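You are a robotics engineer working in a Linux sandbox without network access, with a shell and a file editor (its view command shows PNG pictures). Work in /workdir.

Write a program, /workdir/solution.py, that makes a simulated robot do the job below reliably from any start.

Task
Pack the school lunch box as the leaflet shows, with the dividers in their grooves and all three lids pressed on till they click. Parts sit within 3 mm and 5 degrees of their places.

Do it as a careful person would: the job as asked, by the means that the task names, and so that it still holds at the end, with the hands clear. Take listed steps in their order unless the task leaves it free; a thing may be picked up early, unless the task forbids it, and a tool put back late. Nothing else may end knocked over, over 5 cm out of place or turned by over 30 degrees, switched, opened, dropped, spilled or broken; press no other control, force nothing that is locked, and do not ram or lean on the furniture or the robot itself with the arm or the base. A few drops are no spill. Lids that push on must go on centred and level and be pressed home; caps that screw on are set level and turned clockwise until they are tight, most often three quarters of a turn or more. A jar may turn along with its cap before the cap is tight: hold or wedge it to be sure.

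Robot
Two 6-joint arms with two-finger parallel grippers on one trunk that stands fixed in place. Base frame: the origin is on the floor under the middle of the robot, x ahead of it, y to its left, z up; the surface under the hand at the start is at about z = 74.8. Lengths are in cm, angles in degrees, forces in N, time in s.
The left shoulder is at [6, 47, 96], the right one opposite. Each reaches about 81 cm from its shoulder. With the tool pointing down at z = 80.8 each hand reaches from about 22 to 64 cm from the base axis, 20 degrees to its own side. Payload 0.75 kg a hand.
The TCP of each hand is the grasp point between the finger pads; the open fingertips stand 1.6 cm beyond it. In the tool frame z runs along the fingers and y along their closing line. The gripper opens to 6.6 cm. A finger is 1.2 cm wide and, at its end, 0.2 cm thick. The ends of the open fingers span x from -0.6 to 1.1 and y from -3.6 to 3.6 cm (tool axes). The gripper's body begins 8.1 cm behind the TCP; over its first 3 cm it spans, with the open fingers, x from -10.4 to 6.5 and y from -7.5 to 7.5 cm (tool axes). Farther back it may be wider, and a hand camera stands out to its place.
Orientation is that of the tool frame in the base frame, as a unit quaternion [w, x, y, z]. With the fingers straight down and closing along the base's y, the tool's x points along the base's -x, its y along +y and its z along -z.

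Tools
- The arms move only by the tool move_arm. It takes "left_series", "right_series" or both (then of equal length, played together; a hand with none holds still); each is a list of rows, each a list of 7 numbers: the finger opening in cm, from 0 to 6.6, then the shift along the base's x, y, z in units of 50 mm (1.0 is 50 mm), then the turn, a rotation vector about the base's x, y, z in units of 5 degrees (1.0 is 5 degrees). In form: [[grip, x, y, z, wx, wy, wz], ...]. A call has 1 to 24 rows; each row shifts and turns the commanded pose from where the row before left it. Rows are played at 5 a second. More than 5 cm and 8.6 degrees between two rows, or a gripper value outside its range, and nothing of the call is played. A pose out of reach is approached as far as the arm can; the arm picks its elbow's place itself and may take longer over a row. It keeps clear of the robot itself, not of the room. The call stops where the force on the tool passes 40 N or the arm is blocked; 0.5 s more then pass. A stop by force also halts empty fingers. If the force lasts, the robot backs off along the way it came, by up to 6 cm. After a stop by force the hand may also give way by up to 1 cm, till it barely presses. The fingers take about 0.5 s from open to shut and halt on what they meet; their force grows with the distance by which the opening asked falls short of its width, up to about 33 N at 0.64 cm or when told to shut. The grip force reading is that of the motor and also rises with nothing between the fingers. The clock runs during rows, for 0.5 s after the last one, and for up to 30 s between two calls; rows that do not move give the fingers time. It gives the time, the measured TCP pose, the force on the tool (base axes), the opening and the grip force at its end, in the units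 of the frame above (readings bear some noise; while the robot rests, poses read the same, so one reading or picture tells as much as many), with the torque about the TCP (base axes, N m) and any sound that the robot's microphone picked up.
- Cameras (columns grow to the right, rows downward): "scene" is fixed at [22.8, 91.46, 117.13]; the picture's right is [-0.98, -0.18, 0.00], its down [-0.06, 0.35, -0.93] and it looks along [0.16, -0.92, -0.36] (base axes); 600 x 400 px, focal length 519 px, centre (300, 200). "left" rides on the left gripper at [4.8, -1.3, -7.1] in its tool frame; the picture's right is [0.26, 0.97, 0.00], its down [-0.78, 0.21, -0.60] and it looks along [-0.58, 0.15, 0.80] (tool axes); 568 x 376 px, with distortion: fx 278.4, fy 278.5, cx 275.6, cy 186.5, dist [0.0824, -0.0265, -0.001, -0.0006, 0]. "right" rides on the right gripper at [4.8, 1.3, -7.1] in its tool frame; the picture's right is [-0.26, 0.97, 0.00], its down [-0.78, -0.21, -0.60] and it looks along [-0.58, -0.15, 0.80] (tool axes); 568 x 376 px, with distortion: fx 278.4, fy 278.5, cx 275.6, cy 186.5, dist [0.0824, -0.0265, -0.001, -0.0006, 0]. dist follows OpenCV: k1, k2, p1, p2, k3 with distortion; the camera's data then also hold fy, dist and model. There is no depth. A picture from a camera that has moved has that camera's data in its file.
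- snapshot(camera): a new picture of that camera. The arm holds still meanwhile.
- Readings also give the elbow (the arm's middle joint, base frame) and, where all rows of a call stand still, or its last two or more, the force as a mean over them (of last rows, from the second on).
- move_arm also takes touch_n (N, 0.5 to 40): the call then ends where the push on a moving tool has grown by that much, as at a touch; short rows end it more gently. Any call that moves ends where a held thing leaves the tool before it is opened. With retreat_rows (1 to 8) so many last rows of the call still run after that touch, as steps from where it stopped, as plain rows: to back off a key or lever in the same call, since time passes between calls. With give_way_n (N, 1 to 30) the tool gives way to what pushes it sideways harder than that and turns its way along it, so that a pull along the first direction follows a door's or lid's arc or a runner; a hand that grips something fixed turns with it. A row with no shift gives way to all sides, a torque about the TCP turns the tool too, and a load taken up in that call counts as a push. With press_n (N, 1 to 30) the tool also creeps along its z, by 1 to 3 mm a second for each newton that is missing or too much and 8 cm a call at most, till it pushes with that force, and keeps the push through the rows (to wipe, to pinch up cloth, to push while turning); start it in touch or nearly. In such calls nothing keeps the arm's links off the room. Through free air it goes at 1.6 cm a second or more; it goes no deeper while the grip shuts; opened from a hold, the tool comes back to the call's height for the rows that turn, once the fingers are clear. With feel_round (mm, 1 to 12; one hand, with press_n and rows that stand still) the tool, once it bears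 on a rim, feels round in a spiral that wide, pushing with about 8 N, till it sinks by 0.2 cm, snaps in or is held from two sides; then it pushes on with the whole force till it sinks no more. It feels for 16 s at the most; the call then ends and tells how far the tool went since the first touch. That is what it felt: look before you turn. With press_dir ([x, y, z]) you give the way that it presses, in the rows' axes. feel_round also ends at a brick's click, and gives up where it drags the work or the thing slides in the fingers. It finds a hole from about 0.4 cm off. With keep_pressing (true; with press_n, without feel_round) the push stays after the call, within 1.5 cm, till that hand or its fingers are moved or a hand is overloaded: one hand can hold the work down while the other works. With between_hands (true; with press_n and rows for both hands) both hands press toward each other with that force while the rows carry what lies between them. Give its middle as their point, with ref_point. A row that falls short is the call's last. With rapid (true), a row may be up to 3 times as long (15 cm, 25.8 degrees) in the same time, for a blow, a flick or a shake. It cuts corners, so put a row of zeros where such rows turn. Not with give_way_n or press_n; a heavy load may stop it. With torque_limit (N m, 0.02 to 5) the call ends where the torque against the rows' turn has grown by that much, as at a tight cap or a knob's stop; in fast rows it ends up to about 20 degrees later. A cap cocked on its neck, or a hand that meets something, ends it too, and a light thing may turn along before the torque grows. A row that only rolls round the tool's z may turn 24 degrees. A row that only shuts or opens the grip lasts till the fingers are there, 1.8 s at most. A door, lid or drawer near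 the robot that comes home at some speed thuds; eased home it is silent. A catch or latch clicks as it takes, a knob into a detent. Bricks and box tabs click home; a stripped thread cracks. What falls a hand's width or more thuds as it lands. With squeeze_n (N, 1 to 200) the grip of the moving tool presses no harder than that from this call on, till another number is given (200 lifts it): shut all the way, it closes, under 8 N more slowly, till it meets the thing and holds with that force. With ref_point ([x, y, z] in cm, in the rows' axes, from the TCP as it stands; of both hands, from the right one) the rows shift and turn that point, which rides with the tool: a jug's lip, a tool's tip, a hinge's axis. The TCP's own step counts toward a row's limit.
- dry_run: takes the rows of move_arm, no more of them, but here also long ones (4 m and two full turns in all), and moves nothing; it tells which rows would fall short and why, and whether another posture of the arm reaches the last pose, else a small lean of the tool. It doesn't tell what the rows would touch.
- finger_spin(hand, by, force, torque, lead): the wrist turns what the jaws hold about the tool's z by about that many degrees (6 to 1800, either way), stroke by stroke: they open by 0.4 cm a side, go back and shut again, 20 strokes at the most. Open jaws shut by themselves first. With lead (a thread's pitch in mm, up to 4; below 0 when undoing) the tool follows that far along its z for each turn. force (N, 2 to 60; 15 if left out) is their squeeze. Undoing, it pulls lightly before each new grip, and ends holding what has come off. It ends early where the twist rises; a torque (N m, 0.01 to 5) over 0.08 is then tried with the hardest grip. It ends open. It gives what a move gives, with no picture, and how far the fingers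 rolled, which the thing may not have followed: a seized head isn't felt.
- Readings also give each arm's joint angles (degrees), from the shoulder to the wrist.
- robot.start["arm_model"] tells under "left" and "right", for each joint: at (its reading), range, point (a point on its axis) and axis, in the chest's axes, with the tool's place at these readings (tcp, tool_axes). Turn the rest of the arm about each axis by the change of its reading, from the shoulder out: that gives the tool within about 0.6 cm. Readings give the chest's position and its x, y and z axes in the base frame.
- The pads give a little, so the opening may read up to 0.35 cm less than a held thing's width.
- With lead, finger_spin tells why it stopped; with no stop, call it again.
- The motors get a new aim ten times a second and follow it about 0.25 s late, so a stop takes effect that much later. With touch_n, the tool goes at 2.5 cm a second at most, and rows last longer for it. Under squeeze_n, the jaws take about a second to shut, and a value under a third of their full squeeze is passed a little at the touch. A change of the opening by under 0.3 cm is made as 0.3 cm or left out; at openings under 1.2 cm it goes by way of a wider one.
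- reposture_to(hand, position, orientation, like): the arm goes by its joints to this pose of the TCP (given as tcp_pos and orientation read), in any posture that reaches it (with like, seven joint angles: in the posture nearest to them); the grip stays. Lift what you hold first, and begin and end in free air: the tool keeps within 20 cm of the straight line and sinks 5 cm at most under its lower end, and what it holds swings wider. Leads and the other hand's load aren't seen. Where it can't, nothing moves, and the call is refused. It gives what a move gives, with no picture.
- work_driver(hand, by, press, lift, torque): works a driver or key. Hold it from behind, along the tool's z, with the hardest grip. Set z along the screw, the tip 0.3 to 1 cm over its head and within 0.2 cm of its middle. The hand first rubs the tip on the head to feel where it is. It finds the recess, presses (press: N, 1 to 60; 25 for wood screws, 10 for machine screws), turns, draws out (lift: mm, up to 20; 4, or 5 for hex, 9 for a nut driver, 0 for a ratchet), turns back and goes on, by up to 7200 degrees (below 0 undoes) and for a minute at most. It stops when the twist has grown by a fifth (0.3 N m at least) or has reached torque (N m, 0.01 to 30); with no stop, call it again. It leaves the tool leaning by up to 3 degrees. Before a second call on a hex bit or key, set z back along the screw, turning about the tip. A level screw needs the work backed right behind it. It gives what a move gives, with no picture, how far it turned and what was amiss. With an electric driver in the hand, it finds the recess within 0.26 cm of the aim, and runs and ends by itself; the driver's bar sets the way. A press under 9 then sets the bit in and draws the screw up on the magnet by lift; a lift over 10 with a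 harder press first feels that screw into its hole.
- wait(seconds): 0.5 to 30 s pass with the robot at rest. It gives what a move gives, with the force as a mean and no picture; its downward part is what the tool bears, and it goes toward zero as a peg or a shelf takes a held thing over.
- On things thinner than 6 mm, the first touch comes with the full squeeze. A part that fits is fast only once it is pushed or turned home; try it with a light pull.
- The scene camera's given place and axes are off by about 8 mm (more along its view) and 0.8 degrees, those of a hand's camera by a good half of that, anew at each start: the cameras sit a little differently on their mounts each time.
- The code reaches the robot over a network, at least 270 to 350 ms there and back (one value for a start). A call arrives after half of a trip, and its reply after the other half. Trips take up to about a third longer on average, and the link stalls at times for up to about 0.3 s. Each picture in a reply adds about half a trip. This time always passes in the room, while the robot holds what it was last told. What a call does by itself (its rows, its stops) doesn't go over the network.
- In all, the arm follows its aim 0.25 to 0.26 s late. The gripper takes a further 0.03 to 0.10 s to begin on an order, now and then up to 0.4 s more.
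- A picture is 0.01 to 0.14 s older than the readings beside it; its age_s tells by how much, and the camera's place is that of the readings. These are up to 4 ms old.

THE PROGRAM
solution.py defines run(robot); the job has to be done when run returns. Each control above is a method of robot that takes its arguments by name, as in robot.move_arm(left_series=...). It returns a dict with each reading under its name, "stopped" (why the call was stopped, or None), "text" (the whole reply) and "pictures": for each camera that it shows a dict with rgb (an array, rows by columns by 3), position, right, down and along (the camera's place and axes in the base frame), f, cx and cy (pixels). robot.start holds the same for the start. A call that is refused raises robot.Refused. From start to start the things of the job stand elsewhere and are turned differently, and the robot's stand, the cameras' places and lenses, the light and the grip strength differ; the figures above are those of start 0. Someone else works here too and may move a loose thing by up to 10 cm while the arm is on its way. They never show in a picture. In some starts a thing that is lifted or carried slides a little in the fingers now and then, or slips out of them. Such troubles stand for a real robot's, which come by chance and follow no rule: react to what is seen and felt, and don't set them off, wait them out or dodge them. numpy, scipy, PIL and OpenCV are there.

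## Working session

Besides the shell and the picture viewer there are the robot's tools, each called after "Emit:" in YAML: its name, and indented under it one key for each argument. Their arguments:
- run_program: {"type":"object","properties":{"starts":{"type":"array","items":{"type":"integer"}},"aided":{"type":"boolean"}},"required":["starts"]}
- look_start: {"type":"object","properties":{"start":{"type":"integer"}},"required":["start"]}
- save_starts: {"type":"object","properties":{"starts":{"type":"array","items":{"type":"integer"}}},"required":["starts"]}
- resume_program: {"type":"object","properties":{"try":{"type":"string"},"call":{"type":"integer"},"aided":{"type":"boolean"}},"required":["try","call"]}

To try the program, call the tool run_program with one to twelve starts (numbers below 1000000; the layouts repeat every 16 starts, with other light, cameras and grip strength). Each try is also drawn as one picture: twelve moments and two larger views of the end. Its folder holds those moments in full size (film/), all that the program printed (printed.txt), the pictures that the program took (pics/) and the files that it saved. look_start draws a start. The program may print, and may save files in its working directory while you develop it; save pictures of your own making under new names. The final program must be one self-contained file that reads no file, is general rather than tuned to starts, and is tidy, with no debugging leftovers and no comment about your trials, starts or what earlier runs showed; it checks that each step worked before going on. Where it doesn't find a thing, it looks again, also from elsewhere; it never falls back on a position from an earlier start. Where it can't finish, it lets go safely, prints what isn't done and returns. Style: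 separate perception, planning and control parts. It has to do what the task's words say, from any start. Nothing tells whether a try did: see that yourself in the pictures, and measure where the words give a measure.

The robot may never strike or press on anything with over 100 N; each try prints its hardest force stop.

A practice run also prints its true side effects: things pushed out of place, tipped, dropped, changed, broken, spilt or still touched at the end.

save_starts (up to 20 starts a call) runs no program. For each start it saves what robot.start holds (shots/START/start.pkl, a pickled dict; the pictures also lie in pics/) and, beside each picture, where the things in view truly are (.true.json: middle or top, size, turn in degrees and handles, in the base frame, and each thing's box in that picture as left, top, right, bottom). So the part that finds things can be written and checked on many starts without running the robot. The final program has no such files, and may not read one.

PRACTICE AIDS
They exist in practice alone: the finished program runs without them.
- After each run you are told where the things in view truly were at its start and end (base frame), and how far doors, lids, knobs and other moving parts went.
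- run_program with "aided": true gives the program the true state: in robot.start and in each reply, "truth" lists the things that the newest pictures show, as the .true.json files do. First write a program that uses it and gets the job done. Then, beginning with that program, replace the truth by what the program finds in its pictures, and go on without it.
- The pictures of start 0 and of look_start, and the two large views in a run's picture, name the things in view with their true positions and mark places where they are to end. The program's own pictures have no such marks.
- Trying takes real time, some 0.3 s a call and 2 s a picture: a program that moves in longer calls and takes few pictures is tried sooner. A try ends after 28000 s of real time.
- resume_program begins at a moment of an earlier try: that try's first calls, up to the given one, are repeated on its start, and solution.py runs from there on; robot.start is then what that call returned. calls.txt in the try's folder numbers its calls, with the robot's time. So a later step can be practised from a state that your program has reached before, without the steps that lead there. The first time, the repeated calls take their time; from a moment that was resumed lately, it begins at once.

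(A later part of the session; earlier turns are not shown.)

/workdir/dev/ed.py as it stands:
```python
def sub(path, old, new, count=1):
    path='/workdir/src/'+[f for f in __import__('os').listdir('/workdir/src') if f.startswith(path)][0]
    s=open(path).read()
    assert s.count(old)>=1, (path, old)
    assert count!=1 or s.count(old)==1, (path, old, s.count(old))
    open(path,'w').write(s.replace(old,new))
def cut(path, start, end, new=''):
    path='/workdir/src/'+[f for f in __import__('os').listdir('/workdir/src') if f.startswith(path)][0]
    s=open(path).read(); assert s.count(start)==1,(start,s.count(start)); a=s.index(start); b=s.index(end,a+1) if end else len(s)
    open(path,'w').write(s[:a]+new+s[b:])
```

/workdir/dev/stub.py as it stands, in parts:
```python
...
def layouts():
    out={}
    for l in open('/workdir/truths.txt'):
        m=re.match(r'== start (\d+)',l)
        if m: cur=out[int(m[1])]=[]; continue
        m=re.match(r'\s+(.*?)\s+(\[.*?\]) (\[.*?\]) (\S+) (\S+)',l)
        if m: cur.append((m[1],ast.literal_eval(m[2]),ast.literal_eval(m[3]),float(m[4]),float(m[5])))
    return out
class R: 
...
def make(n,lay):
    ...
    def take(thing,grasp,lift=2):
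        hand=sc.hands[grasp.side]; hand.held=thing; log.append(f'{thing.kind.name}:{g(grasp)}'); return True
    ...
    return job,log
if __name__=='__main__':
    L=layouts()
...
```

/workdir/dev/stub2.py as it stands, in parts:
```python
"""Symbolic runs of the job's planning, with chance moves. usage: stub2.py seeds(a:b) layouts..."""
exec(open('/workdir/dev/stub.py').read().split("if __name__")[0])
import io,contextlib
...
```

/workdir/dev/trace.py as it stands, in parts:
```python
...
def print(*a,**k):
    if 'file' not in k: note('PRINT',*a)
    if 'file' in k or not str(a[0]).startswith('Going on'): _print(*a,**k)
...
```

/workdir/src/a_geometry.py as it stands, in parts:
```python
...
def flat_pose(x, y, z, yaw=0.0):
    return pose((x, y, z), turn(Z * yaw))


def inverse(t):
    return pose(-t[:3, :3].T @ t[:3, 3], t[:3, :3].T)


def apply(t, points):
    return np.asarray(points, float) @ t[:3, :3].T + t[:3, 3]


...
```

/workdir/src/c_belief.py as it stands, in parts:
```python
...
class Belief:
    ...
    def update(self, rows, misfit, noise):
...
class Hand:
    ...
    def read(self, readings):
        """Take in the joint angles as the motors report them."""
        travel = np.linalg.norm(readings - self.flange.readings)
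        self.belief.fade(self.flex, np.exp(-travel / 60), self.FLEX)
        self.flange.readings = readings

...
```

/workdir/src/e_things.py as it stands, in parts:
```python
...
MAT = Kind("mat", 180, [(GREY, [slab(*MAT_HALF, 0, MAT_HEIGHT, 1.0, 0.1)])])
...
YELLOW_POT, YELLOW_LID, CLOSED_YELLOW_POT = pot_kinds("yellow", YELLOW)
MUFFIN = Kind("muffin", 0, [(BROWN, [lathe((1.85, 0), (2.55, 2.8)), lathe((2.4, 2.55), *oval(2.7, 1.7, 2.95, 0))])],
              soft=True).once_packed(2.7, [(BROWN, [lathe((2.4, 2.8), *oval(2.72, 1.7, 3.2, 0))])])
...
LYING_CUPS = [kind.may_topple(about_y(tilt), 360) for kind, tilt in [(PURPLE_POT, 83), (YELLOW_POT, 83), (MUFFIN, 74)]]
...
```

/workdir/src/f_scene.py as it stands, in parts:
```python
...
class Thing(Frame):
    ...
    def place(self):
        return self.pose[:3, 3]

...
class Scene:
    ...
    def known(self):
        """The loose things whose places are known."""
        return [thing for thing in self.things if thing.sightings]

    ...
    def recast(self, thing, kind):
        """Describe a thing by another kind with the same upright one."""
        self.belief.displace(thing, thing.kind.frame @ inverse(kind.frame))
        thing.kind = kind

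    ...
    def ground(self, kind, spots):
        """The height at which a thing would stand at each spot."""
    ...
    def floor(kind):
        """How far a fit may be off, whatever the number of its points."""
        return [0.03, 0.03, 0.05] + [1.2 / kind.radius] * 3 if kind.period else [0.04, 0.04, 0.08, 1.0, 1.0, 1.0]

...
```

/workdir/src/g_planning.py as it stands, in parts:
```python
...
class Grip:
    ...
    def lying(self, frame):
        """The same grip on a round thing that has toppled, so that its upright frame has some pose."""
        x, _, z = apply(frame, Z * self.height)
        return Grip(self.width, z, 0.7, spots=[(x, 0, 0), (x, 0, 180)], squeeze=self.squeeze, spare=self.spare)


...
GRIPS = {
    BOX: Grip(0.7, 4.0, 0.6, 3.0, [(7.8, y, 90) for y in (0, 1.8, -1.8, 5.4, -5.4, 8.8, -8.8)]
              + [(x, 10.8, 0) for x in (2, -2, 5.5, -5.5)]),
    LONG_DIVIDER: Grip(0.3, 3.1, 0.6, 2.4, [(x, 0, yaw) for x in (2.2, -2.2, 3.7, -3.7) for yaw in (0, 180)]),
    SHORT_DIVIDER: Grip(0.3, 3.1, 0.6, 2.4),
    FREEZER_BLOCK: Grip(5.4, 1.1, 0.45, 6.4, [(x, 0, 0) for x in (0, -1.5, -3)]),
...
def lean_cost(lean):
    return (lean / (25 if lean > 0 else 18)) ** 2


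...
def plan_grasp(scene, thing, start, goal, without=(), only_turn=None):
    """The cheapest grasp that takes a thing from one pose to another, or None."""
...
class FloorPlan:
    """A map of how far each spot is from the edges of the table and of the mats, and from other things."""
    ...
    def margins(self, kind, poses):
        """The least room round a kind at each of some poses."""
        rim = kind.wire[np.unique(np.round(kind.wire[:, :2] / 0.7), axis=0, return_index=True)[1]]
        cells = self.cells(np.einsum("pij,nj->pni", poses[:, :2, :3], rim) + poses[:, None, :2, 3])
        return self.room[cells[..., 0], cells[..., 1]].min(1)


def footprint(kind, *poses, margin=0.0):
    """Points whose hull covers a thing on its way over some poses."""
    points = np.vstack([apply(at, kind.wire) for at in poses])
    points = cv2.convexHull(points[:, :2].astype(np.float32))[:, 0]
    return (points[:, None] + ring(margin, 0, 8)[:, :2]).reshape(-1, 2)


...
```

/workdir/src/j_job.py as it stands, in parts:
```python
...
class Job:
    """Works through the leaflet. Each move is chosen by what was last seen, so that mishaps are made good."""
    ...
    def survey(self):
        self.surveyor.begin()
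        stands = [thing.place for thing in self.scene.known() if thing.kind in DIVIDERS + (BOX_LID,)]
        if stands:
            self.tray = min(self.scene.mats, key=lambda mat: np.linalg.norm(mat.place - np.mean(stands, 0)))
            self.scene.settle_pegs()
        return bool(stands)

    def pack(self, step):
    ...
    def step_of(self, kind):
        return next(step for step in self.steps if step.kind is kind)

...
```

```bash
cd /workdir && grep -n "    def take" -A62 src/i_skills.py; grep -n "    def set_down" -A50 src/i_skills.py; cat dev/drop.py; sed -n 55,93p src/g_planning.py
```

```text
316:    def take(self, thing, grasp, lift=2.0):
317-        """Grip a thing and lift it; False if that has to be planned anew."""
318-        arm = self.arms[grasp.side]
319-        if not self.close_in(thing, grasp):
320-            return False
321-        self.shut(arm, thing, grasp)
322-        if thing.kind in LIDS and thing.parent:
323-            self.scene.belief.doubt(thing.parent, [0.3, 0.3, 0, 0, 0, 0])
324-        self.hold(arm, thing, grasp)
325-        self.mover.go(arm, shifted(arm.pose, Z * lift), 0.7)
326-        self.check_hold(arm)
327-        if lift > 1:
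328-            self.look(arm, thing)
329-        return True
330-
331-    def check_hold(self, arm):
332-        """The opening tells whether the held thing is still there."""
333-        if arm.hand.opening < max(GRIPS[arm.hand.held.kind].width - 2, 0.05):
334-            self.mover.miss_load(arm)
335-
336-    def watch(self, arm, watcher):
337-        self.check_hold(arm)
338-        for viewer in filter(None, (arm, watcher)):
339-            self.look(viewer, arm.hand.held)
340-
341-    def hand_over(self, giver, goal):
342-        """Pass a divider that is held by its edges to the other hand, which takes it by its faces; gives that grasp."""
343-        thing, taker = giver.hand.held, self.arms[other(giver.side)]
344-        frame, kind = thing.way_up(), thing.kind.upright
345-        _, grasp, tool = plan_handover(self.scene, kind, giver.side, inverse(thing.local @ frame), goal)
346-        if grasp is None:
347-            raise Trouble(f"the {kind.name} can't be handed over")
348-        self.mover.travel(giver, tool)
349-        self.watch(giver, None)
350-        self.meet(giver, taker, frame @ grasp.first_turn @ grasp.hold, grasp.opening)
351-        self.scene.belief.displace(thing, frame)
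352-        thing.kind, giver.hand.held, taker.release = kind, None, GRIPS[kind].release
353-        self.hold(taker, thing, grasp)
354-        self.back_off(giver, giver.release + 0.5)
355-        return grasp
356-
357-    def meet(self, giver, taker, hold, opening):
358-        """Bring a hand to a pose on the thin thing that the other one holds, looking twice on the way, and shut it."""
359-        thing = giver.hand.held
360-        self.mover.rise(taker)
361-        taker.set_grip(opening, squeeze_n=200)
362-        self.mover.fly(taker, thing.pose @ hold @ pose(Z * -STAND_OFF))
363-        try:
364-            for back in (3.5, 0):
365-                self.watch(giver, taker)
366-                self.mover.arrive(taker, thing.pose @ hold @ pose(Z * -back), 0.8)
367-            taker.set_grip(0, 4)
368-            if not 0.08 < taker.hand.opening < 0.75:
369-                raise Trouble(f"the {taker.side} hand missed the {thing.kind.name}")
370-        except Trouble:
371-            self.back_off(taker, opening)
372-            raise
373-
374-    def back_off(self, arm, opening):
375-        arm.set_grip(opening, 4)
376-        self.mover.go(arm, arm.pose @ pose(Z * -STAND_OFF))
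377-        self.mover.park(arm)
378-
435:    def set_down(self, arm, goal, over):
436-        """Lower the held thing from a height over its goal as far as the fingers fit, and let go."""
437-        thing = arm.hand.held
438-        watcher = self.carry(arm, goal, pose(Z * over))
439-        if goal.base:
440-            self.servo(arm, goal, pose(Z * over), 0.1 if thing.kind in LIDS else 0.15, watcher)
441-        fall = min(Obstacles(self.scene).drop(goal.pose @ inverse(thing.local), arm.release), over)
442-        if goal.base and fall + 0.6 < over and thing.kind not in LIDS:
443-            self.mover.go(arm, goal.pose @ pose(Z * (fall + 0.5)) @ inverse(thing.local), 0.7)
444-            self.servo(arm, goal, pose(Z * (fall + 0.5)), 0.1, watcher)
445-        tool = goal.pose @ pose(Z * (fall + 0.05)) @ inverse(thing.local)
446-        self.mover.arrive(arm, tool, 0.4, free=False)
447-        if not goal.base and arm.pose[2, 3] > tool[2, 3] + 1.0:
448-            self.mover.check(arm, "something is under it")
449-        self.let_go(arm, goal, fall)
450-
451-    def shift(self, thing, grasp, goal):
452-        """Put right a thing that stands a little off its goal. For so short a way the joints' readings will do."""
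453-        if self.take(thing, grasp, 0.15):
454-            arm = self.arms[grasp.side]
455-            self.mover.arrive(arm, goal.pose @ pose(Z * 0.1) @ inverse(thing.local), 0.4, free=False, tolerance=0.06)
456-            self.let_go(arm, goal, 0)
457-            self.inspect(thing)
458-
459-    def ease_in(self, arm, goal, steps, push):
460-        """Lower the held thing corner first and level it, by steps of its goal's way that push the box a little."""
461-        thing, box = arm.hand.held, self.scene.box
462-        watcher = self.carry(arm, goal, goal.entry)
463-        self.servo(arm, goal, goal.entry, 0.1, watcher)
464-        tools = [goal.pose @ goal.tipped(*step) @ inverse(thing.local) for step in steps]
465-        self.mover.go(arm, tools[0], 0.4)
466-        self.mover.check(arm, arm.follow([arm.pose] + tools[1:], 0.15, False))
467-        box.local = shifted(box.local, goal.pose[:3, :3] @ goal.outward * push)
468-        self.scene.belief.doubt(box, [0.2, 0.2, 0, 0, 0, 0.7])
469-        return watcher
470-
471-    def cover(self, arm, rim):
472-        """Put the lid on the box. Whether it went over the rim all round shows once it lies free."""
473-        self.ease_in(arm, rim, [(1.2, 0.3, 0.55), (1.2, 0.05, 0.75), (1.2, -0.25, 0.95), (0.6, -0.3, 0.95),
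474-                                (0, -0.3, 0.9), (0, -0.15, 0.8)], -0.15)
475-        self.let_go(arm, rim, 0)
476-
477-    def slot_in(self, arm, slot):
478-        """Put a divider in its grooves. If it goes in beside them, the next try aims the other way."""
479-        thing = arm.hand.held
480-        watcher = self.ease_in(arm, slot, [(0.65, -0.15, 0.7), (0.65, 0.25, 0.7), (0.33, 0.33, 0.75), (0, 0.38, 0.9),
481-                                           (0, 0.33, 1.6)], 0.3)
482-        self.scene.belief.doubt(thing, [0.05, 0, 0.05, 0, 1.0, 0])
483-        self.watch(arm, watcher)
484-        _, asides, heights = slot.ends(thing).T
485-        if np.ptp(heights) > 0.6 or heights.mean() > slot.RIM - 1.0 or np.abs(asides).max() > 0.42:


# ---------------------------------------------------------------- development: let things fall on purpose
_rng=np.random.default_rng(); _dropped=set(); _take=Handler.take
DROPS=dict(kinds=(str(_rng.choice(['long divider','short divider'])),str(_rng.choice(['purple pot','yellow pot'])),'muffin'),until=99)
def take(s,thing,grasp,lift=2.0):
    ok=_take(s,thing,grasp,lift)
    if ok and lift>1 and thing.kind.name in DROPS['kinds'] and thing.kind is thing.kind.upright and thing.kind.name not in _dropped and TR.packing==thing.kind.name:
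        arm=s.arms[grasp.side]; off=_rng.uniform(-.7,.7); note('DROP',thing.kind.name,round(off,2)); _dropped.add(thing.kind.name)
        if thing.kind in DIVIDERS: s.mover.go(arm,shifted(arm.pose,Z*3.5+arm.pose[:3,1]*off),1.5)
        else:
            up=shifted(arm.pose,Z*2.0)
            ts=[t for t in (up@pose(rotation=about_y(a)) for a in (55,-55,45,-45)) if within_range(joints_for(arm.side,t),5) and stretch(arm.side,t)<59 and Obstacles(s.scene).clearance(t,OPEN)>.3]
            s.mover.go(arm,ts[0] if ts else up,1.5)
        arm.set_grip(min(arm.release+.6,OPEN),4); s.mover.miss_load(arm)
    return ok
Handler.take=take
_pack=Job.pack
def pack(s,step):
    TR.packing=step.kind.name
    _pack(s,step)
    if s.steps.index(step)+1>=DROPS['until']: raise Hopeless('enough')
Job.pack=pack; TR.packing=None
traced(Job,'turn_up'); traced(Handler,'hand_over'); traced(Handler,'meet',lambda r,s,g,t,f,goal:note('MEET',t.hand.opening,g.hand.held.groove_seen),False)
class Goal:
    """Where a thing is to go: a pose on another thing, or in the room."""

    def __init__(self, base, local):
        self.base, self.local = base, local

    @property
    def pose(self):
        return self.base.pose @ self.local if self.base else self.local

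    def turned(self, symmetry):
        return Goal(self.base, self.local @ symmetry)

    def nearest(self, thing):
        """The same goal, turned by that symmetry of a thing which lies nearest to its pose."""
        yaw, period = yaw_of(inverse(self.pose) @ thing.pose), thing.kind.period
        return self.turned(flat_pose(0, 0, 0, yaw - wrap(yaw, period) if period else yaw))

    def miss(self, thing):
        """How far a thing's middle is off sideways and in height, and by what angle it is turned and tilted."""
        local = inverse(self.nearest(thing).pose) @ thing.pose
        shift = local[:3, 3] + (local[:3, 2] - Z) * thing.kind.height / 2
        return np.linalg.norm(shift[:2]), abs(shift[2]), abs(yaw_of(local)), tilt_of(local)

    def ends(self, divider):
        """Where the top corners of a divider are, measured from their places."""
        corners = np.outer([1, -1], X) * divider.kind.wire[:, 0].max() + Z * divider.kind.height
        return apply(inverse(self.nearest(divider).pose) @ divider.pose, corners) - corners

    def seats(self, thing, leniency):
        """Whether a thing sits in its grooves or its compartment, if not yet exactly, or a lid level on its rim."""
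        sideways, height, _, tilt = self.miss(thing)
        if thing.kind in DIVIDERS:
            return (np.abs(self.ends(thing)) < (0.6, 0.35, 0.35)).all()
        if thing.kind in LIDS:
            return sideways < 0.65 and height < 0.38 and tilt < leniency * (1.0 if thing.kind is BOX_LID else 2.6)
        return sideways < 1.3 and height < 0.5 and tilt < 8
```

```bash
cd /workdir && cat > dev/topple.py <<'EOF'
"""Planning for a pot that has fallen somewhere. usage: topple.py layout count [x y]"""
exec(open('/workdir/dev/stub.py').read().split("if __name__")[0])
import io,contextlib
np.set_printoptions(precision=0); n,count=int(sys.argv[1]),int(sys.argv[2]); at=list(map(float,sys.argv[3:5]))
job,log=make(n,layouts()[n]); sc=job.scene; H=job.handler; take=H.take
def take2(thing,grasp,lift=2):
    take(thing,grasp); hand=sc.hands[grasp.side]; thing.parent,thing.local=hand.tool,inverse(grasp.hold); return True
H.take=take2; job.survey()
sc.far_edge=max(apply(m.pose,MAT.foot)[:,0].max() for m in sc.mats)+3
K={'y':YELLOW_POT,'m':MUFFIN}[os.environ.get('K','y')]; step=job.step_of(K)
for s in job.steps[:job.steps.index(step)]: job.pack(s)
pot=[t for t in sc.parts if t.kind is K][0]; saved=[(t,t.parent,t.local,t.kind) for t in sc.things]; station=job.station; home=pot.place.copy()
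rng=np.random.default_rng(n); good=0
for k in range(count):
    for t,p,l,kd in saved: t.parent,t.local,t.kind=p,l,kd; t.grips_tried,t.spots_tried=[],[]
    job.station,job.shunned,step.thing,step.tries,step.done=station,[],pot,0,False; del log[:]
    kind=K.toppled[int(os.environ.get('UP',0))]; floor=FloorPlan(sc,[footprint(o.kind,o.pose) for o in sc.known() if o is not pot])
    while True:
        p=np.array(at) if at else np.array([rng.uniform(sc.near_edge+2,sc.far_edge-3),rng.uniform(-48,0)]); yaw=k*360/count if at else rng.uniform(0,360)
        P=flat_pose(*p,sc.ground(kind,p[None])[0],yaw)
        if at or floor.margins(kind,P[None])[0]>.2: break
    pot.kind,pot.local=kind,P; buf=io.StringIO(); t0=time.process_time(); ok='ok'; Job.MOVES=10
    with contextlib.redirect_stdout(buf):
        try: job.pack(step)
        except Hopeless: ok='FAIL'
    good+=ok=='ok'
    print(n,p,round(yaw),ok,f'{time.process_time()-t0:.0f}s',buf.getvalue().count('\n'),'tr',' | '.join(log).replace('yellow','Y').replace('purple','P').replace('ASIDE','')[:210],flush=True)
print('good',good,'of',count)
EOF
export OMP_NUM_THREADS=1 OPENBLAS_NUM_THREADS=1; timeout 400 python dev/topple.py 11 12 63.1 -23.9 > tmp/a.txt 2>&1 & cd /workdir; export OMP_NUM_THREADS=1 OPENBLAS_NUM_THREADS=1; timeout 400 python dev/topple.py 0 20 > tmp/b.txt 2>&1; wait; cat tmp/a.txt tmp/b.txt
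```

```text
11 [ 63. -24.] 0 FAIL 27s 5 tr DRAG[40. -4.] l1/l10 | DRAG[44. -4.] l1/l15 | DRAG[44. -1.] l1/l15 | DRAG[40.  3.] l1/l10 | DRAG[46. -4.] r1/l-5
11 [ 63. -24.] 30 FAIL 23s 5 tr DRAG[40. -4.] l1/l10 | DRAG[44. -4.] l1/l15 | DRAG[44. -1.] l1/l15 | DRAG[40.  3.] l1/l10 | DRAG[46. -4.] r1/l-5
11 [ 63. -24.] 60 FAIL 25s 5 tr DRAG[40. -4.] l1/l10 | DRAG[44. -4.] l1/l15 | DRAG[44. -1.] l1/l15 | DRAG[40.  3.] l1/l10 | DRAG[46. -4.] r1/l-5
11 [ 63. -24.] 90 FAIL 7s 5 tr DRAG[40. -4.] l1/l10 | DRAG[44. -4.] l1/l15 | DRAG[44. -1.] l1/l15 | DRAG[40.  3.] l1/l10 | DRAG[46. -4.] r1/l-5
11 [ 63. -24.] 120 FAIL 7s 5 tr DRAG[40. -4.] l1/l10 | DRAG[44. -4.] l1/l15 | DRAG[44. -1.] l1/l15 | DRAG[40.  3.] l1/l10 | DRAG[46. -4.] r1/l-5
11 [ 63. -24.] 150 ok 1s 0 tr Y pot:r7/l45->[ 54. -31.] | Y pot:r2/l30
11 [ 63. -24.] 180 ok 1s 0 tr Y pot:r6/l35->[ 56. -21.] | Y pot:r2/l30
11 [ 63. -24.] 210 ok 1s 0 tr Y pot:r6/l30->[ 56. -21.] | Y pot:r2/l30
11 [ 63. -24.] 240 ok 1s 0 tr Y pot:r6/l40->[ 60. -31.] | Y pot:r2/l30
11 [ 63. -24.] 270 ok 1s 0 tr Y pot:r10/l45->[ 60. -31.] | Y pot:r2/l30
11 [ 63. -24.] 300 FAIL 7s 5 tr DRAG[40. -4.] l1/l10 | DRAG[44. -4.] l1/l15 | DRAG[44. -1.] l1/l15 | DRAG[40.  3.] l1/l10 | DRAG[46. -4.] r1/l-5
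11 [ 63. -24.] 330 FAIL 23s 5 tr DRAG[40. -4.] l1/l10 | DRAG[44. -4.] l1/l15 | DRAG[44. -1.] l1/l15 | DRAG[40.  3.] l1/l10 | DRAG[46. -4.] r1/l-5
good 5 of 12
0 [59. -9.] 1 FAIL 20s 5 tr DRAG[36.  3.] l0/l-0 | DRAG[38. -0.] l0/l-0 | DRAG[38.  3.] l0/l-0 | DRAG[42. -0.] l0/l-0 | DRAG[36.  6.] l0/l-0
0 [ 48. -30.] 359 ok 4s 0 tr Y pot:r10/l-15->[50. -9.] | Y pot:r1/l25
0 [ 51. -29.] 49 ok 4s 0 tr Y pot:r11/l-10->[ 56. -21.] | Y pot:r1/l25
0 [ 52. -23.] 112 ok 2s 0 tr Y pot:r8/l30->[ 52. -23.] | Y pot:r1/l25
0 [58. -2.] 5 FAIL 7s 5 tr DRAG[36.  3.] l0/l-0 | DRAG[38. -0.] l0/l-0 | DRAG[38.  3.] l0/l-0 | DRAG[42. -0.] l0/l-0 | DRAG[36.  6.] l0/l-0
0 [56. -1.] 345 FAIL 6s 5 tr DRAG[36.  3.] l0/l-0 | DRAG[38. -0.] l0/l-0 | DRAG[38.  3.] l0/l-0 | DRAG[42. -0.] l0/l-0 | DRAG[36.  6.] l0/l-0
0 [ 55. -25.] 84 ok 3s 0 tr Y pot:r14/l-10->[ 50. -17.] | Y pot:r1/l25
0 [54. -4.] 96 FAIL 7s 5 tr DRAG[36.  3.] l0/l-0 | DRAG[38. -0.] l0/l-0 | DRAG[38.  3.] l0/l-0 | DRAG[42. -0.] l0/l-0 | DRAG[36.  6.] l0/l-0
0 [ 46. -27.] 335 ok 2s 0 tr Y pot:r8/l30->[ 56. -30.] | Y pot:r1/l25
0 [ 53. -23.] 334 ok 4s 0 tr Y pot:r13/l-10->[ 50. -17.] | Y pot:r1/l25
0 [ 55. -21.] 104 ok 4s 0 tr Y pot:r13/l-15->[50. -9.] | Y pot:r1/l25
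0 [48. -7.] 52 ok 1s 0 tr Y pot:r26/l10->[ 56. -24.] | Y pot:r1/l25
0 [ 55. -28.] 299 ok 1s 0 tr Y pot:r9/l30->[ 52. -26.] | Y pot:r1/l25
0 [ 38. -35.] 311 ok 3s 0 tr Y pot:r10/l30->[ 52. -27.] | Y pot:r1/l25
0 [ 57. -23.] 124 ok 1s 0 tr Y pot:r8/l40->[ 50. -23.] | Y pot:r1/l25
0 [57. -9.] 240 ok 1s 0 tr Y pot:r6/l40->[ 52. -17.] | Y pot:r1/l25
0 [59. -4.] 269 FAIL 7s 5 tr DRAG[36.  3.] l0/l-0 | DRAG[38. -0.] l0/l-0 | DRAG[38.  3.] l0/l-0 | DRAG[42. -0.] l0/l-0 | DRAG[36.  6.] l0/l-0
0 [ 56. -36.] 51 ok 4s 0 tr Y pot:r13/l-10->[ 50. -22.] | Y pot:r1/l25
0 [ 47. -19.] 346 ok 4s 0 tr Y pot:r11/l25->[ 52. -25.] | Y pot:r1/l25
0 [ 57. -25.] 329 ok 3s 0 tr Y pot:r18/l-0->[ 50. -17.] | Y pot:r1/l25
good 15 of 20
```

```bash
cd /workdir && grep -n "LYING_CUPS\|UPTURNED\|toppled\|CROSSWISE\|\.upright" src/*.py | cut -c1-190; grep -n "    def close_in" -A78 src/i_skills.py
```

```text
src/e_things.py:50:        self.packed = self.upright = self.righted = self
src/e_things.py:51:        self.toppled, self.frame = [], np.eye(4)
src/e_things.py:69:        kind.upright, kind.righted, kind.frame = self, self, frame
src/e_things.py:75:        kind.righted = [self, *self.toppled][-1]
src/e_things.py:76:        self.toppled.append(kind)
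src/e_things.py:134:LYING_CUPS = [kind.may_topple(about_y(tilt), 360) for kind, tilt in [(PURPLE_POT, 83), (YELLOW_POT, 83), (MUFFIN, 74)]]
src/e_things.py:135:UPTURNED_POTS = [kind.may_topple(about_y(180), 0) for kind in (PURPLE_POT, YELLOW_POT)]
src/e_things.py:136:CROSSWISE_SANDWICH = SANDWICH.turned(about_z(90), 180)
src/f_scene.py:10:    From then on it may have toppled, and its former pose is kept."""
src/f_scene.py:20:        if self.kind is self.kind.upright:
src/f_scene.py:25:        return [self.kind.upright] + self.kind.upright.toppled * (self.former is not None)
src/f_scene.py:35:        return pose((Z * self.kind.height - up * self.kind.upright.height) / 2, np.c_[along, np.cross(up, along), up])
src/f_scene.py:482:        """The mean mark without the worst fifth; few marks count for less, and so does having toppled."""
src/f_scene.py:484:        return sum(marks) / (len(marks) + 0.3) - 0.03 * (self.kind is not self.kind.upright)
src/g_planning.py:25:        """The same grip on a round thing that has toppled, so that its upright frame has some pose."""
src/g_planning.py:48:    **dict.fromkeys(UPTURNED_POTS, Grip(4.8, 3.0, 0.6, spots=[(0, 0, 0), (0, 0, 180)], squeeze=10)),
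src/g_planning.py:51:    CROSSWISE_SANDWICH: Grip(6.2, 2.1, 0.5, squeeze=4)}
src/g_planning.py:52:GRIPS.update({kind: GRIPS[kind.upright].lying(kind.frame) for kind in LYING_CUPS})
src/g_planning.py:183:        if kind in LYING_CUPS + UPTURNED_POTS:
src/g_planning.py:421:            and thing.kind.upright not in DIVIDERS + (BOX_LID,) and overlap(footprint(thing.kind, thing.pose), area)]
src/g_planning.py:502:    goals = goal if kind is kind.upright else poses @ inverse(kind.frame)
src/g_planning.py:600:        scene, thing.kind.upright, grasps[k].side, to_upright @ grasps[k].tool_on(thing), goal)[0], np.inf)
src/i_skills.py:344:        frame, kind = thing.way_up(), thing.kind.upright
src/j_job.py:120:        return [thing for thing in self.scene.parts if thing.kind.upright is kind and thing not in taken]
src/j_job.py:141:        elif thing.kind is not thing.kind.upright:
src/j_job.py:217:        """Give a step the thing of its kind that is easiest to bring. One that has toppled may lean on the other."""
src/j_job.py:238:        """Set a thing down on a spot, and right it if it has toppled."""
src/j_job.py:240:        self.origin = Goal(None, thing.pose @ grasp.first_turn) if thing.kind is thing.kind.upright else goal
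src/j_job.py:260:        plans = [(plan_rest(self.scene, thing, self.station @ self.step_of(thing.kind.upright).local,
src/j_job.py:348:                 if part.kind.upright not in DIVIDERS + (BOX, BOX_LID) and not part.parent]
src/j_job.py:359:        elif thing.kind.upright is SANDWICH and not plan_grasp(scene, thing, thing.pose, thing.pose, loose):
src/j_job.py:360:            scene.recast(thing, CROSSWISE_SANDWICH if thing.kind is SANDWICH else SANDWICH)
src/j_job.py:361:            return thing.kind is CROSSWISE_SANDWICH
279:    def close_in(self, thing, grasp):
280-        """Bring the open fingers round a thing, looking twice on the way; False if the grasp no longer fits."""
281-        arm, planned, verdicts = self.arms[grasp.side], grasp.tool_on(thing), []
282-        thing.grips_tried.append(planned)
283-        self.mover.rise(arm)
284-        arm.set_grip(grasp.opening, squeeze_n=200)
285-        self.mover.travel(arm, shifted(planned, Z * RISE))
286-        for height in (thing.kind.height + 1.2 - apply(grasp.hold, FINGERTIP)[2], 0):
287-            afresh = not verdicts and thing.kind is LONG_DIVIDER and not thing.parent
288-            verdicts.append(self.look(arm, thing, afresh))
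289-            if verdicts[-1] is False or verdicts == [None, None]:
290-                self.lose(thing)
291-            tool = grasp.tool_on(thing)
292-            distance, angle = gap(tool, planned)
293-            if distance > 1.5 or angle > 10 or Obstacles(self.scene, [thing]).clearance(tool, grasp.opening) < -0.2:
294-                return False
295-            self.mover.arrive(arm, shifted(tool, thing.pose[:3, 2] * height), 1.0)
296-        if thing.kind in LYING_DIVIDERS:
297-            self.mover.check(arm, arm.go(shifted(tool, Z * -0.35), 0.3, free=False))
298-        return True
299-
300-    def shut(self, arm, thing, grasp):
301-        grip = GRIPS[thing.kind]
302-        arm.set_grip(0, 9 if grip.squeeze < 20 else 4, squeeze_n=grip.squeeze)
303-        if not max(grip.width - 0.7 - 0.6 * grip.spare, 0.08) < arm.hand.opening < grip.width + 0.45:
304-            arm.set_grip(grasp.opening, 4)
305-            self.lose(thing)
306-        arm.release = min(grip.release, arm.hand.opening + 1.3)
307-
308-    def hold(self, arm, thing, grasp):
309-        """From now on a thing rides with the fingers, which have lined it up with themselves."""
310-        off = step_of(grasp.hold @ inverse(arm.pose) @ thing.pose @ grasp.first_turn) * [1, 0, 1, 0, 1, 0]
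311-        askew = abs(grasp.hold[2, 1]) + 0.1 * (thing.kind in LYING_DIVIDERS)
312-        self.scene.belief.reset(thing, arm.hand.tool, inverse(grasp.hold) @ nudge(off),
313-                                [0.12, 0.05 + 1.5 * askew, 0.12, 0.6 + 40 * askew, 1.5, 0.6])
314-        arm.hand.held, thing.spots_tried = thing, []
315-
316-    def take(self, thing, grasp, lift=2.0):
317-        """Grip a thing and lift it; False if that has to be planned anew."""
318-        arm = self.arms[grasp.side]
319-        if not self.close_in(thing, grasp):
320-            return False
321-        self.shut(arm, thing, grasp)
322-        if thing.kind in LIDS and thing.parent:
323-            self.scene.belief.doubt(thing.parent, [0.3, 0.3, 0, 0, 0, 0])
324-        self.hold(arm, thing, grasp)
325-        self.mover.go(arm, shifted(arm.pose, Z * lift), 0.7)
326-        self.check_hold(arm)
327-        if lift > 1:
328-            self.look(arm, thing)
329-        return True
330-
331-    def check_hold(self, arm):
332-        """The opening tells whether the held thing is still there."""
333-        if arm.hand.opening < max(GRIPS[arm.hand.held.kind].width - 2, 0.05):
334-            self.mover.miss_load(arm)
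335-
336-    def watch(self, arm, watcher):
337-        self.check_hold(arm)
338-        for viewer in filter(None, (arm, watcher)):
339-            self.look(viewer, arm.hand.held)
340-
341-    def hand_over(self, giver, goal):
342-        """Pass a divider that is held by its edges to the other hand, which takes it by its faces; gives that grasp."""
343-        thing, taker = giver.hand.held, self.arms[other(giver.side)]
344-        frame, kind = thing.way_up(), thing.kind.upright
345-        _, grasp, tool = plan_handover(self.scene, kind, giver.side, inverse(thing.local @ frame), goal)
346-        if grasp is None:
347-            raise Trouble(f"the {kind.name} can't be handed over")
348-        self.mover.travel(giver, tool)
349-        self.watch(giver, None)
350-        self.meet(giver, taker, frame @ grasp.first_turn @ grasp.hold, grasp.opening)
351-        self.scene.belief.displace(thing, frame)
352-        thing.kind, giver.hand.held, taker.release = kind, None, GRIPS[kind].release
353-        self.hold(taker, thing, grasp)
354-        self.back_off(giver, giver.release + 0.5)
355-        return grasp
356-
357-    def meet(self, giver, taker, hold, opening):
```

```bash
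cd /workdir && sed -n 1,45p src/f_scene.py; grep -n "    def rests" -A40 src/f_scene.py; grep -n "    def let_go" -A28 src/i_skills.py; grep -n "    def inspect" -A32 src/i_skills.py; cat dev/build.sh
```

```text
# =============================================================================
# Perception: finding things and keeping track of them
# =============================================================================
class Thing(Frame):
    """One of the things; sightings counts the pictures that showed it where it is believed to be.

    It is doubtful if it has gone from its place, until several pictures have been searched for it.
    From then on it may have toppled, and its former pose is kept."""

    def __init__(self, belief, kind):
        super().__init__(belief, None, np.eye(4), np.zeros(6))
        self.kind, self.sightings, self.doubtful = kind, 0, False
        self.former, self.groove_seen = None, []
        self.grips_tried, self.spots_tried = [], []

    def lose(self):
        self.sightings, self.doubtful, self.groove_seen = 0, True, []
        if self.kind is self.kind.upright:
            self.former = self.pose

    def kinds(self):
        """The ways in which it may turn up."""
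        return [self.kind.upright] + self.kind.upright.toppled * (self.former is not None)

    def way_up(self):
        """Where a lying divider's upright frame lies in its own, if it tipped over sideways.

        Its groove tells to which side; else it is taken to have tipped away from where it was."""
        along = X * np.sign(self.pose[:3, 0] @ self.former[:3, 0])
        up = Y * np.sign(self.pose[:3, 1] @ ((self.place - self.former[:3, 3]) * [1, 1, 0]))
        if self.groove_seen:
            up = np.cross(along, Z if np.mean(self.groove_seen) > 0.4 else -Z)
        return pose((Z * self.kind.height - up * self.kind.upright.height) / 2, np.c_[along, np.cross(up, along), up])

    @property
    def place(self):
        return self.pose[:3, 3]

    @property
    def middle(self):
        return apply(self.pose, Z * self.kind.height / 2)


290:    def rests(self, kind, near):
291-        """The ways a thing may rest near a pose, flat, propped up or leaning on a mat's edge: (pose, sigmas)."""
292-        spot, yaw = near[:2, 3], yaw_of(near)
293-        heights = set(self.ground(kind, spot + 0.7 * np.array([[0, 0], [1, 0], [-1, 0], [0, 1], [0, -1]])))
294-        if kind in DIVIDERS and any(np.linalg.norm(pegs.place[:2] - spot) < 6 for pegs in self.pegs):
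295-            heights.add(max(heights) + PEGS.height)
296-        ways = [(flat_pose(*spot, height, yaw), self.FLAT) for height in heights]
297-        if kind is not BOX and np.linalg.norm(spot - self.box.place[:2]) < 11:
298-            ways += [(flat_pose(*spot, max(heights), yaw), self.LEANING)]
299-        if kind in LYING_DIVIDERS:
300-            return ways + [(flat_pose(*spot, max(heights) + 1.2, yaw), self.PROPPED)]
301-        for mat in [mat for mat in self.mats if mat.sightings]:
302-            local = apply(inverse(mat.pose), near[:3, 3])[:2]
303-            beyond = np.abs(local) - MAT_HALF
304-            outward = mat.pose[:3, np.argmax(beyond)] * np.sign(local[np.argmax(beyond)])
305-            extent = (kind.foot @ about_z(yaw).T @ outward).max()
306-            if -0.8 < beyond.max() < extent + 0.8:
307-                angle = np.arctan2(MAT_HEIGHT, max(beyond.max(), 0.3) + extent)
308-                rotation = turn(np.cross(Z, outward) * angle / DEG) @ about_z(yaw)
309-                ways.append((pose((*spot, TABLE + extent * np.sin(angle)), rotation), self.LEANING))
310-        return ways
311-
312-    def absorb(self, view, frame, fit, floor, slack=None):
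313-        """Take in a fit. Where it is too surprising, the frame has moved within its slack."""
314-        rows, values = fit.measurement(inverse(view.camera.pose) @ frame.pose)
315-        noise = np.eye(len(values)) + rows @ np.diag(np.square(floor)) @ rows.T
316-        rows = rows @ self.belief.relative(frame, view.camera)
317-        if slack is not None and self.belief.surprise(rows, values, noise) > 20:
318-            self.belief.doubt(frame, slack)
319-        self.belief.update(rows, values, noise)
320-
321-    @staticmethod
322-    def floor(kind):
323-        """How far a fit may be off, whatever the number of its points."""
324-        return [0.03, 0.03, 0.05] + [1.2 / kind.radius] * 3 if kind.period else [0.04, 0.04, 0.08, 1.0, 1.0, 1.0]
325-
326-    def appearance(self, thing):
327-        holder = self.holder(thing)
328-        if holder and thing.kind.soft:
329-            return squashed(thing.kind, int(holder.opening * 10 + 1))
330-        return thing.kind.packed if thing.parent and not holder else thing.kind
416:    def let_go(self, arm, goal, fall):
417-        """Open the fingers a little and draw them up; the thing is then believed at its goal's height."""
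418-        thing = arm.hand.held
419-        off = step_of(inverse(goal.pose) @ thing.pose) * [1, 1, 0, 0, 0, 1]
420-        arm.set_grip(arm.release, 5)
421-        arm.hand.held = None
422-        slack = 0.14 + 0.1 * fall
423-        self.scene.belief.reset(thing, goal.base, goal.local @ nudge(off), [slack, slack, 0.06, 0.7, 0.7, 1 + fall])
424-        if thing.kind in LIDS and goal.base:
425-            self.unsettle(thing)
426-        self.mover.go(arm, shifted(arm.pose, Z * 3.0), 0.7)
427-        self.mover.rise(arm)
428-
429-    def unsettle(self, lid):
430-        """A lid that was let go or pressed may ride on its rim, and may have pushed what it lies on."""
431-        tilt = 14 / lid.kind.radius
432-        self.scene.belief.doubt(lid, [0.1, 0.1, 0.17, tilt, tilt, 0])
433-        self.scene.belief.doubt(lid.parent, [0.15, 0.15, 0, 0, 0, 0])
434-
435-    def set_down(self, arm, goal, over):
436-        """Lower the held thing from a height over its goal as far as the fingers fit, and let go."""
437-        thing = arm.hand.held
438-        watcher = self.carry(arm, goal, pose(Z * over))
439-        if goal.base:
440-            self.servo(arm, goal, pose(Z * over), 0.1 if thing.kind in LIDS else 0.15, watcher)
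441-        fall = min(Obstacles(self.scene).drop(goal.pose @ inverse(thing.local), arm.release), over)
442-        if goal.base and fall + 0.6 < over and thing.kind not in LIDS:
443-            self.mover.go(arm, goal.pose @ pose(Z * (fall + 0.5)) @ inverse(thing.local), 0.7)
444-            self.servo(arm, goal, pose(Z * (fall + 0.5)), 0.1, watcher)
240:    def inspect(self, thing):
241-        """Look at a thing from above with the free hands, and from more sides if that leaves doubt."""
242-        verdicts = []
243-        for arm in self.arms.values():
244-            self.mover.make_ready(arm)
245-            if arm.hand.held:
246-                self.mover.park(arm)
247-        for turned, side in itertools.product((0, 45, -45), self.scene.free_sides()):
248-            arm = self.arms[side]
249-            tools = [viewpoint(arm.hand, thing.middle, distance, swing + turned, lean, 150)
250-                     for distance, swing, lean in self.CLOSE_BY]
251-            tool = next((tool for tool in tools if posture_cost(arm.side, tool, 0) < 3), None)
252-            if tool is not None:
253-                self.mover.travel(arm, tool)
254-                verdicts.append(self.look(arm, thing))
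255-            if abs(verdicts.count(True) - verdicts.count(False)) > 1:
256-                break
257-        if verdicts.count(True) <= verdicts.count(False):
258-            self.lose(thing)
259-
260-    def lose(self, thing):
261-        thing.lose()
262-        raise Trouble(f"the {thing.kind.name} isn't where it should be")
263-
264-    def post(self, arm, points):
265-        """Bring the idle hand to where it can watch, unless it sees well enough already."""
266-        idle = self.arms[other(arm.side)]
267-        tool = plan_post(self.scene, idle.hand, arm.hand, points)
268-        if tool is None:
269-            self.mover.park(idle)
270-            return None
271-        distance, angle = gap(idle.pose, tool)
272-        if distance > 1.5 or angle > 5:
#!/bin/bash
cd /workdir
cat src/*.py dev/trace.py "$@" > solution.py && python3 -m py_compile solution.py && rm -rf __pycache__
```

```bash
cd /workdir && cat > tmp/e2.py <<'EOF'
import sys; sys.path.insert(0,'/workdir/dev')
from ed import sub
sub('e_', '''        self.toppled.append(kind)
        return kind
''', '''        self.toppled.append(kind)
        return kind

    def stranded(self):
        """The same lying kind where it can't be righted, so that it first has to be laid down elsewhere."""
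        kind = copy.copy(self)
        kind.righted = self
        return kind
''')
sub('e_', '''UPTURNED_POTS = [kind''', '''STRANDED_CUPS = {kind: kind.stranded() for kind in LYING_CUPS}
UPTURNED_POTS = [kind''')
sub('g_', '''GRIPS.update({kind: GRIPS[kind.upright].lying(kind.frame) for kind in LYING_CUPS})''',
'''GRIPS.update({kind: GRIPS[kind.upright].lying(kind.frame) for kind in [*LYING_CUPS, *STRANDED_CUPS.values()]})''')
sub('j_', '''        if plan_grasp(scene, thing, thing.pose, thing.pose):
            relayed, spot, _ = self.plan_relay''', '''        if thing.kind in STRANDED_CUPS:
            scene.recast(thing, STRANDED_CUPS[thing.kind])
            return True
        if plan_grasp(scene, thing, thing.pose, thing.pose):
            relayed, spot, _ = self.plan_relay''')
EOF
python tmp/e2.py; export OMP_NUM_THREADS=1 OPENBLAS_NUM_THREADS=1; timeout 400 python dev/topple.py 11 12 63.1 -23.9 > tmp/a.txt 2>&1 & cd /workdir; export OMP_NUM_THREADS=1 OPENBLAS_NUM_THREADS=1; timeout 400 python dev/topple.py 0 20 > tmp/b.txt 2>&1; wait; cat tmp/a.txt tmp/b.txt
```

```text
11 [ 63. -24.] 0 ok 6s 0 tr Y pot:r3/l35->[ 48. -33.] | Y pot:r6/l40->[ 60. -32.] | Y pot:r2/l30
11 [ 63. -24.] 30 ok 6s 0 tr Y pot:r3/l35->[ 48. -33.] | Y pot:r6/l40->[ 60. -32.] | Y pot:r2/l30
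11 [ 63. -24.] 60 ok 6s 0 tr Y pot:r4/l35->[ 48. -33.] | Y pot:r6/l40->[ 60. -32.] | Y pot:r2/l30
11 [ 63. -24.] 90 FAIL 5s 5 tr DRAG[40. -4.] l1/l10 | DRAG[44. -4.] l1/l15 | DRAG[44. -1.] l1/l15 | DRAG[40.  3.] l1/l10
11 [ 63. -24.] 120 FAIL 5s 5 tr DRAG[40. -4.] l1/l10 | DRAG[44. -4.] l1/l15 | DRAG[44. -1.] l1/l15 | DRAG[40.  3.] l1/l10
11 [ 63. -24.] 150 ok 1s 0 tr Y pot:r7/l45->[ 54. -31.] | Y pot:r2/l30
11 [ 63. -24.] 180 ok 1s 0 tr Y pot:r6/l35->[ 56. -21.] | Y pot:r2/l30
11 [ 63. -24.] 210 ok 2s 0 tr Y pot:r6/l30->[ 56. -21.] | Y pot:r2/l30
11 [ 63. -24.] 240 ok 1s 0 tr Y pot:r6/l40->[ 60. -31.] | Y pot:r2/l30
11 [ 63. -24.] 270 ok 1s 0 tr Y pot:r10/l45->[ 60. -31.] | Y pot:r2/l30
11 [ 63. -24.] 300 FAIL 6s 5 tr DRAG[40. -4.] l1/l10 | DRAG[44. -4.] l1/l15 | DRAG[44. -1.] l1/l15 | DRAG[40.  3.] l1/l10
11 [ 63. -24.] 330 ok 5s 0 tr Y pot:r5/l35->[ 48. -33.] | Y pot:r6/l40->[ 60. -32.] | Y pot:r2/l30
good 9 of 12
0 [59. -9.] 1 ok 4s 0 tr Y pot:r6/l45->[ 50. -27.] | Y pot:r7/l35->[ 54. -27.] | Y pot:r1/l25
0 [ 48. -30.] 359 ok 5s 0 tr Y pot:r10/l-15->[50. -9.] | Y pot:r1/l25
0 [ 51. -29.] 49 ok 5s 0 tr Y pot:r11/l-10->[ 56. -21.] | Y pot:r1/l25
0 [ 52. -23.] 112 ok 2s 0 tr Y pot:r8/l30->[ 52. -23.] | Y pot:r1/l25
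0 [58. -2.] 5 FAIL 5s 5 tr DRAG[36.  3.] l0/l-0 | DRAG[38. -0.] l0/l-0 | DRAG[38.  3.] l0/l-0 | DRAG[42. -0.] l0/l-0
0 [56. -1.] 345 FAIL 5s 5 tr DRAG[36.  3.] l0/l-0 | DRAG[38. -0.] l0/l-0 | DRAG[38.  3.] l0/l-0 | DRAG[42. -0.] l0/l-0
0 [ 55. -25.] 84 ok 4s 0 tr Y pot:r14/l-10->[ 50. -17.] | Y pot:r1/l25
0 [54. -4.] 96 FAIL 5s 5 tr DRAG[36.  3.] l0/l-0 | DRAG[38. -0.] l0/l-0 | DRAG[38.  3.] l0/l-0 | DRAG[42. -0.] l0/l-0
0 [ 46. -27.] 335 ok 3s 0 tr Y pot:r8/l30->[ 56. -30.] | Y pot:r1/l25
0 [ 53. -23.] 334 ok 4s 0 tr Y pot:r13/l-10->[ 50. -17.] | Y pot:r1/l25
0 [ 55. -21.] 104 ok 4s 0 tr Y pot:r13/l-15->[50. -9.] | Y pot:r1/l25
0 [48. -7.] 52 ok 1s 0 tr Y pot:r26/l10->[ 56. -24.] | Y pot:r1/l25
0 [ 55. -28.] 299 ok 1s 0 tr Y pot:r9/l30->[ 52. -26.] | Y pot:r1/l25
0 [ 38. -35.] 311 ok 4s 0 tr Y pot:r10/l30->[ 52. -27.] | Y pot:r1/l25
0 [ 57. -23.] 124 ok 1s 0 tr Y pot:r8/l40->[ 50. -23.] | Y pot:r1/l25
0 [57. -9.] 240 ok 1s 0 tr Y pot:r6/l40->[ 52. -17.] | Y pot:r1/l25
0 [59. -4.] 269 FAIL 5s 5 tr DRAG[36.  3.] l0/l-0 | DRAG[38. -0.] l0/l-0 | DRAG[38.  3.] l0/l-0 | DRAG[42. -0.] l0/l-0
0 [ 56. -36.] 51 ok 4s 0 tr Y pot:r13/l-10->[ 50. -22.] | Y pot:r1/l25
0 [ 47. -19.] 346 ok 4s 0 tr Y pot:r11/l25->[ 52. -25.] | Y pot:r1/l25
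0 [ 57. -25.] 329 ok 3s 0 tr Y pot:r18/l-0->[ 50. -17.] | Y pot:r1/l25
good 16 of 20
```

```bash
cd /workdir && cat > tmp/e3.py <<'EOF'
import sys; sys.path.insert(0,'/workdir/dev')
from ed import sub
sub('g_', '''    def lying(self, frame):''', '''    def lying(self, frame, askew=(0,)):''')
sub('g_', '''spots=[(x, 0, 0), (x, 0, 180)], squeeze=self.squeeze, spare=self.spare)''', '''spots=[(x, 0, 0), (x, 0, 180)], squeeze=self.squeeze, spare=self.spare,
                    askew=askew)''')
sub('g_', '''GRIPS.update({kind: GRIPS[kind.upright].lying(kind.frame) for kind in [*LYING_CUPS, *STRANDED_CUPS.values()]})''',
'''GRIPS.update({kind: GRIPS[kind.upright].lying(kind.frame) for kind in LYING_CUPS})
GRIPS.update({kind: GRIPS[kind.upright].lying(kind.frame, range(-30, 31, 10)) for kind in STRANDED_CUPS.values()})''')
sub('g_', '''        costs.append(lean_cost(lean) + off_centre + abs(askew))
''', '''        costs.append(lean_cost(lean) + off_centre + abs(askew) * (0.2 if kind in STRANDED_CUPS.values() else 1))
''')
EOF
python tmp/e3.py; export OMP_NUM_THREADS=1 OPENBLAS_NUM_THREADS=1; timeout 500 python dev/topple.py 11 12 63.1 -23.9 > tmp/a.txt 2>&1 & cd /workdir; export OMP_NUM_THREADS=1 OPENBLAS_NUM_THREADS=1; timeout 500 python dev/topple.py 0 20 > tmp/b.txt 2>&1; wait; cat tmp/a.txt; grep -E "FAIL|good|\|.*\|" tmp/b.txt
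```

```text
11 [ 63. -24.] 0 ok 7s 0 tr Y pot:r3/l35->[ 48. -33.] | Y pot:r6/l40->[ 60. -32.] | Y pot:r2/l30
11 [ 63. -24.] 30 ok 6s 0 tr Y pot:r3/l35->[ 48. -33.] | Y pot:r6/l40->[ 60. -32.] | Y pot:r2/l30
11 [ 63. -24.] 60 ok 6s 0 tr Y pot:r4/l35->[ 48. -33.] | Y pot:r6/l40->[ 60. -32.] | Y pot:r2/l30
11 [ 63. -24.] 90 ok 5s 0 tr Y pot:r6/l14->[ 42. -37.] | Y pot:r7/l40->[ 58. -30.] | Y pot:r2/l30
11 [ 63. -24.] 120 ok 5s 0 tr Y pot:r6/l5->[ 42. -36.] | Y pot:r6/l35->[ 54. -24.] | Y pot:r2/l30
11 [ 63. -24.] 150 ok 1s 0 tr Y pot:r7/l45->[ 54. -31.] | Y pot:r2/l30
11 [ 63. -24.] 180 ok 1s 0 tr Y pot:r6/l35->[ 56. -21.] | Y pot:r2/l30
11 [ 63. -24.] 210 ok 2s 0 tr Y pot:r6/l30->[ 56. -21.] | Y pot:r2/l30
11 [ 63. -24.] 240 ok 1s 0 tr Y pot:r6/l40->[ 60. -31.] | Y pot:r2/l30
11 [ 63. -24.] 270 ok 1s 0 tr Y pot:r10/l45->[ 60. -31.] | Y pot:r2/l30
11 [ 63. -24.] 300 ok 5s 0 tr Y pot:r6/l-5->[ 42. -36.] | Y pot:r6/l35->[ 54. -24.] | Y pot:r2/l30
11 [ 63. -24.] 330 ok 6s 0 tr Y pot:r5/l35->[ 48. -33.] | Y pot:r6/l40->[ 60. -32.] | Y pot:r2/l30
good 12 of 12
0 [59. -9.] 1 ok 4s 0 tr Y pot:r6/l45->[ 50. -27.] | Y pot:r7/l35->[ 54. -27.] | Y pot:r1/l25
0 [58. -2.] 5 ok 4s 0 tr Y pot:r10/l45->[ 48. -27.] | Y pot:r6/l40->[ 52. -24.] | Y pot:r1/l25
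0 [56. -1.] 345 ok 5s 0 tr Y pot:l10/l45->[31. 17.] | Y pot:l6/l40->[31. 17.] | Y pot:l0/l-0
0 [54. -4.] 96 ok 3s 0 tr Y pot:r8/l35->[ 50. -27.] | Y pot:r7/l35->[ 54. -27.] | Y pot:r1/l25
0 [59. -4.] 269 ok 3s 0 tr Y pot:r10/l29->[ 50. -27.] | Y pot:r7/l35->[ 54. -27.] | Y pot:r1/l25
good 20 of 20
```

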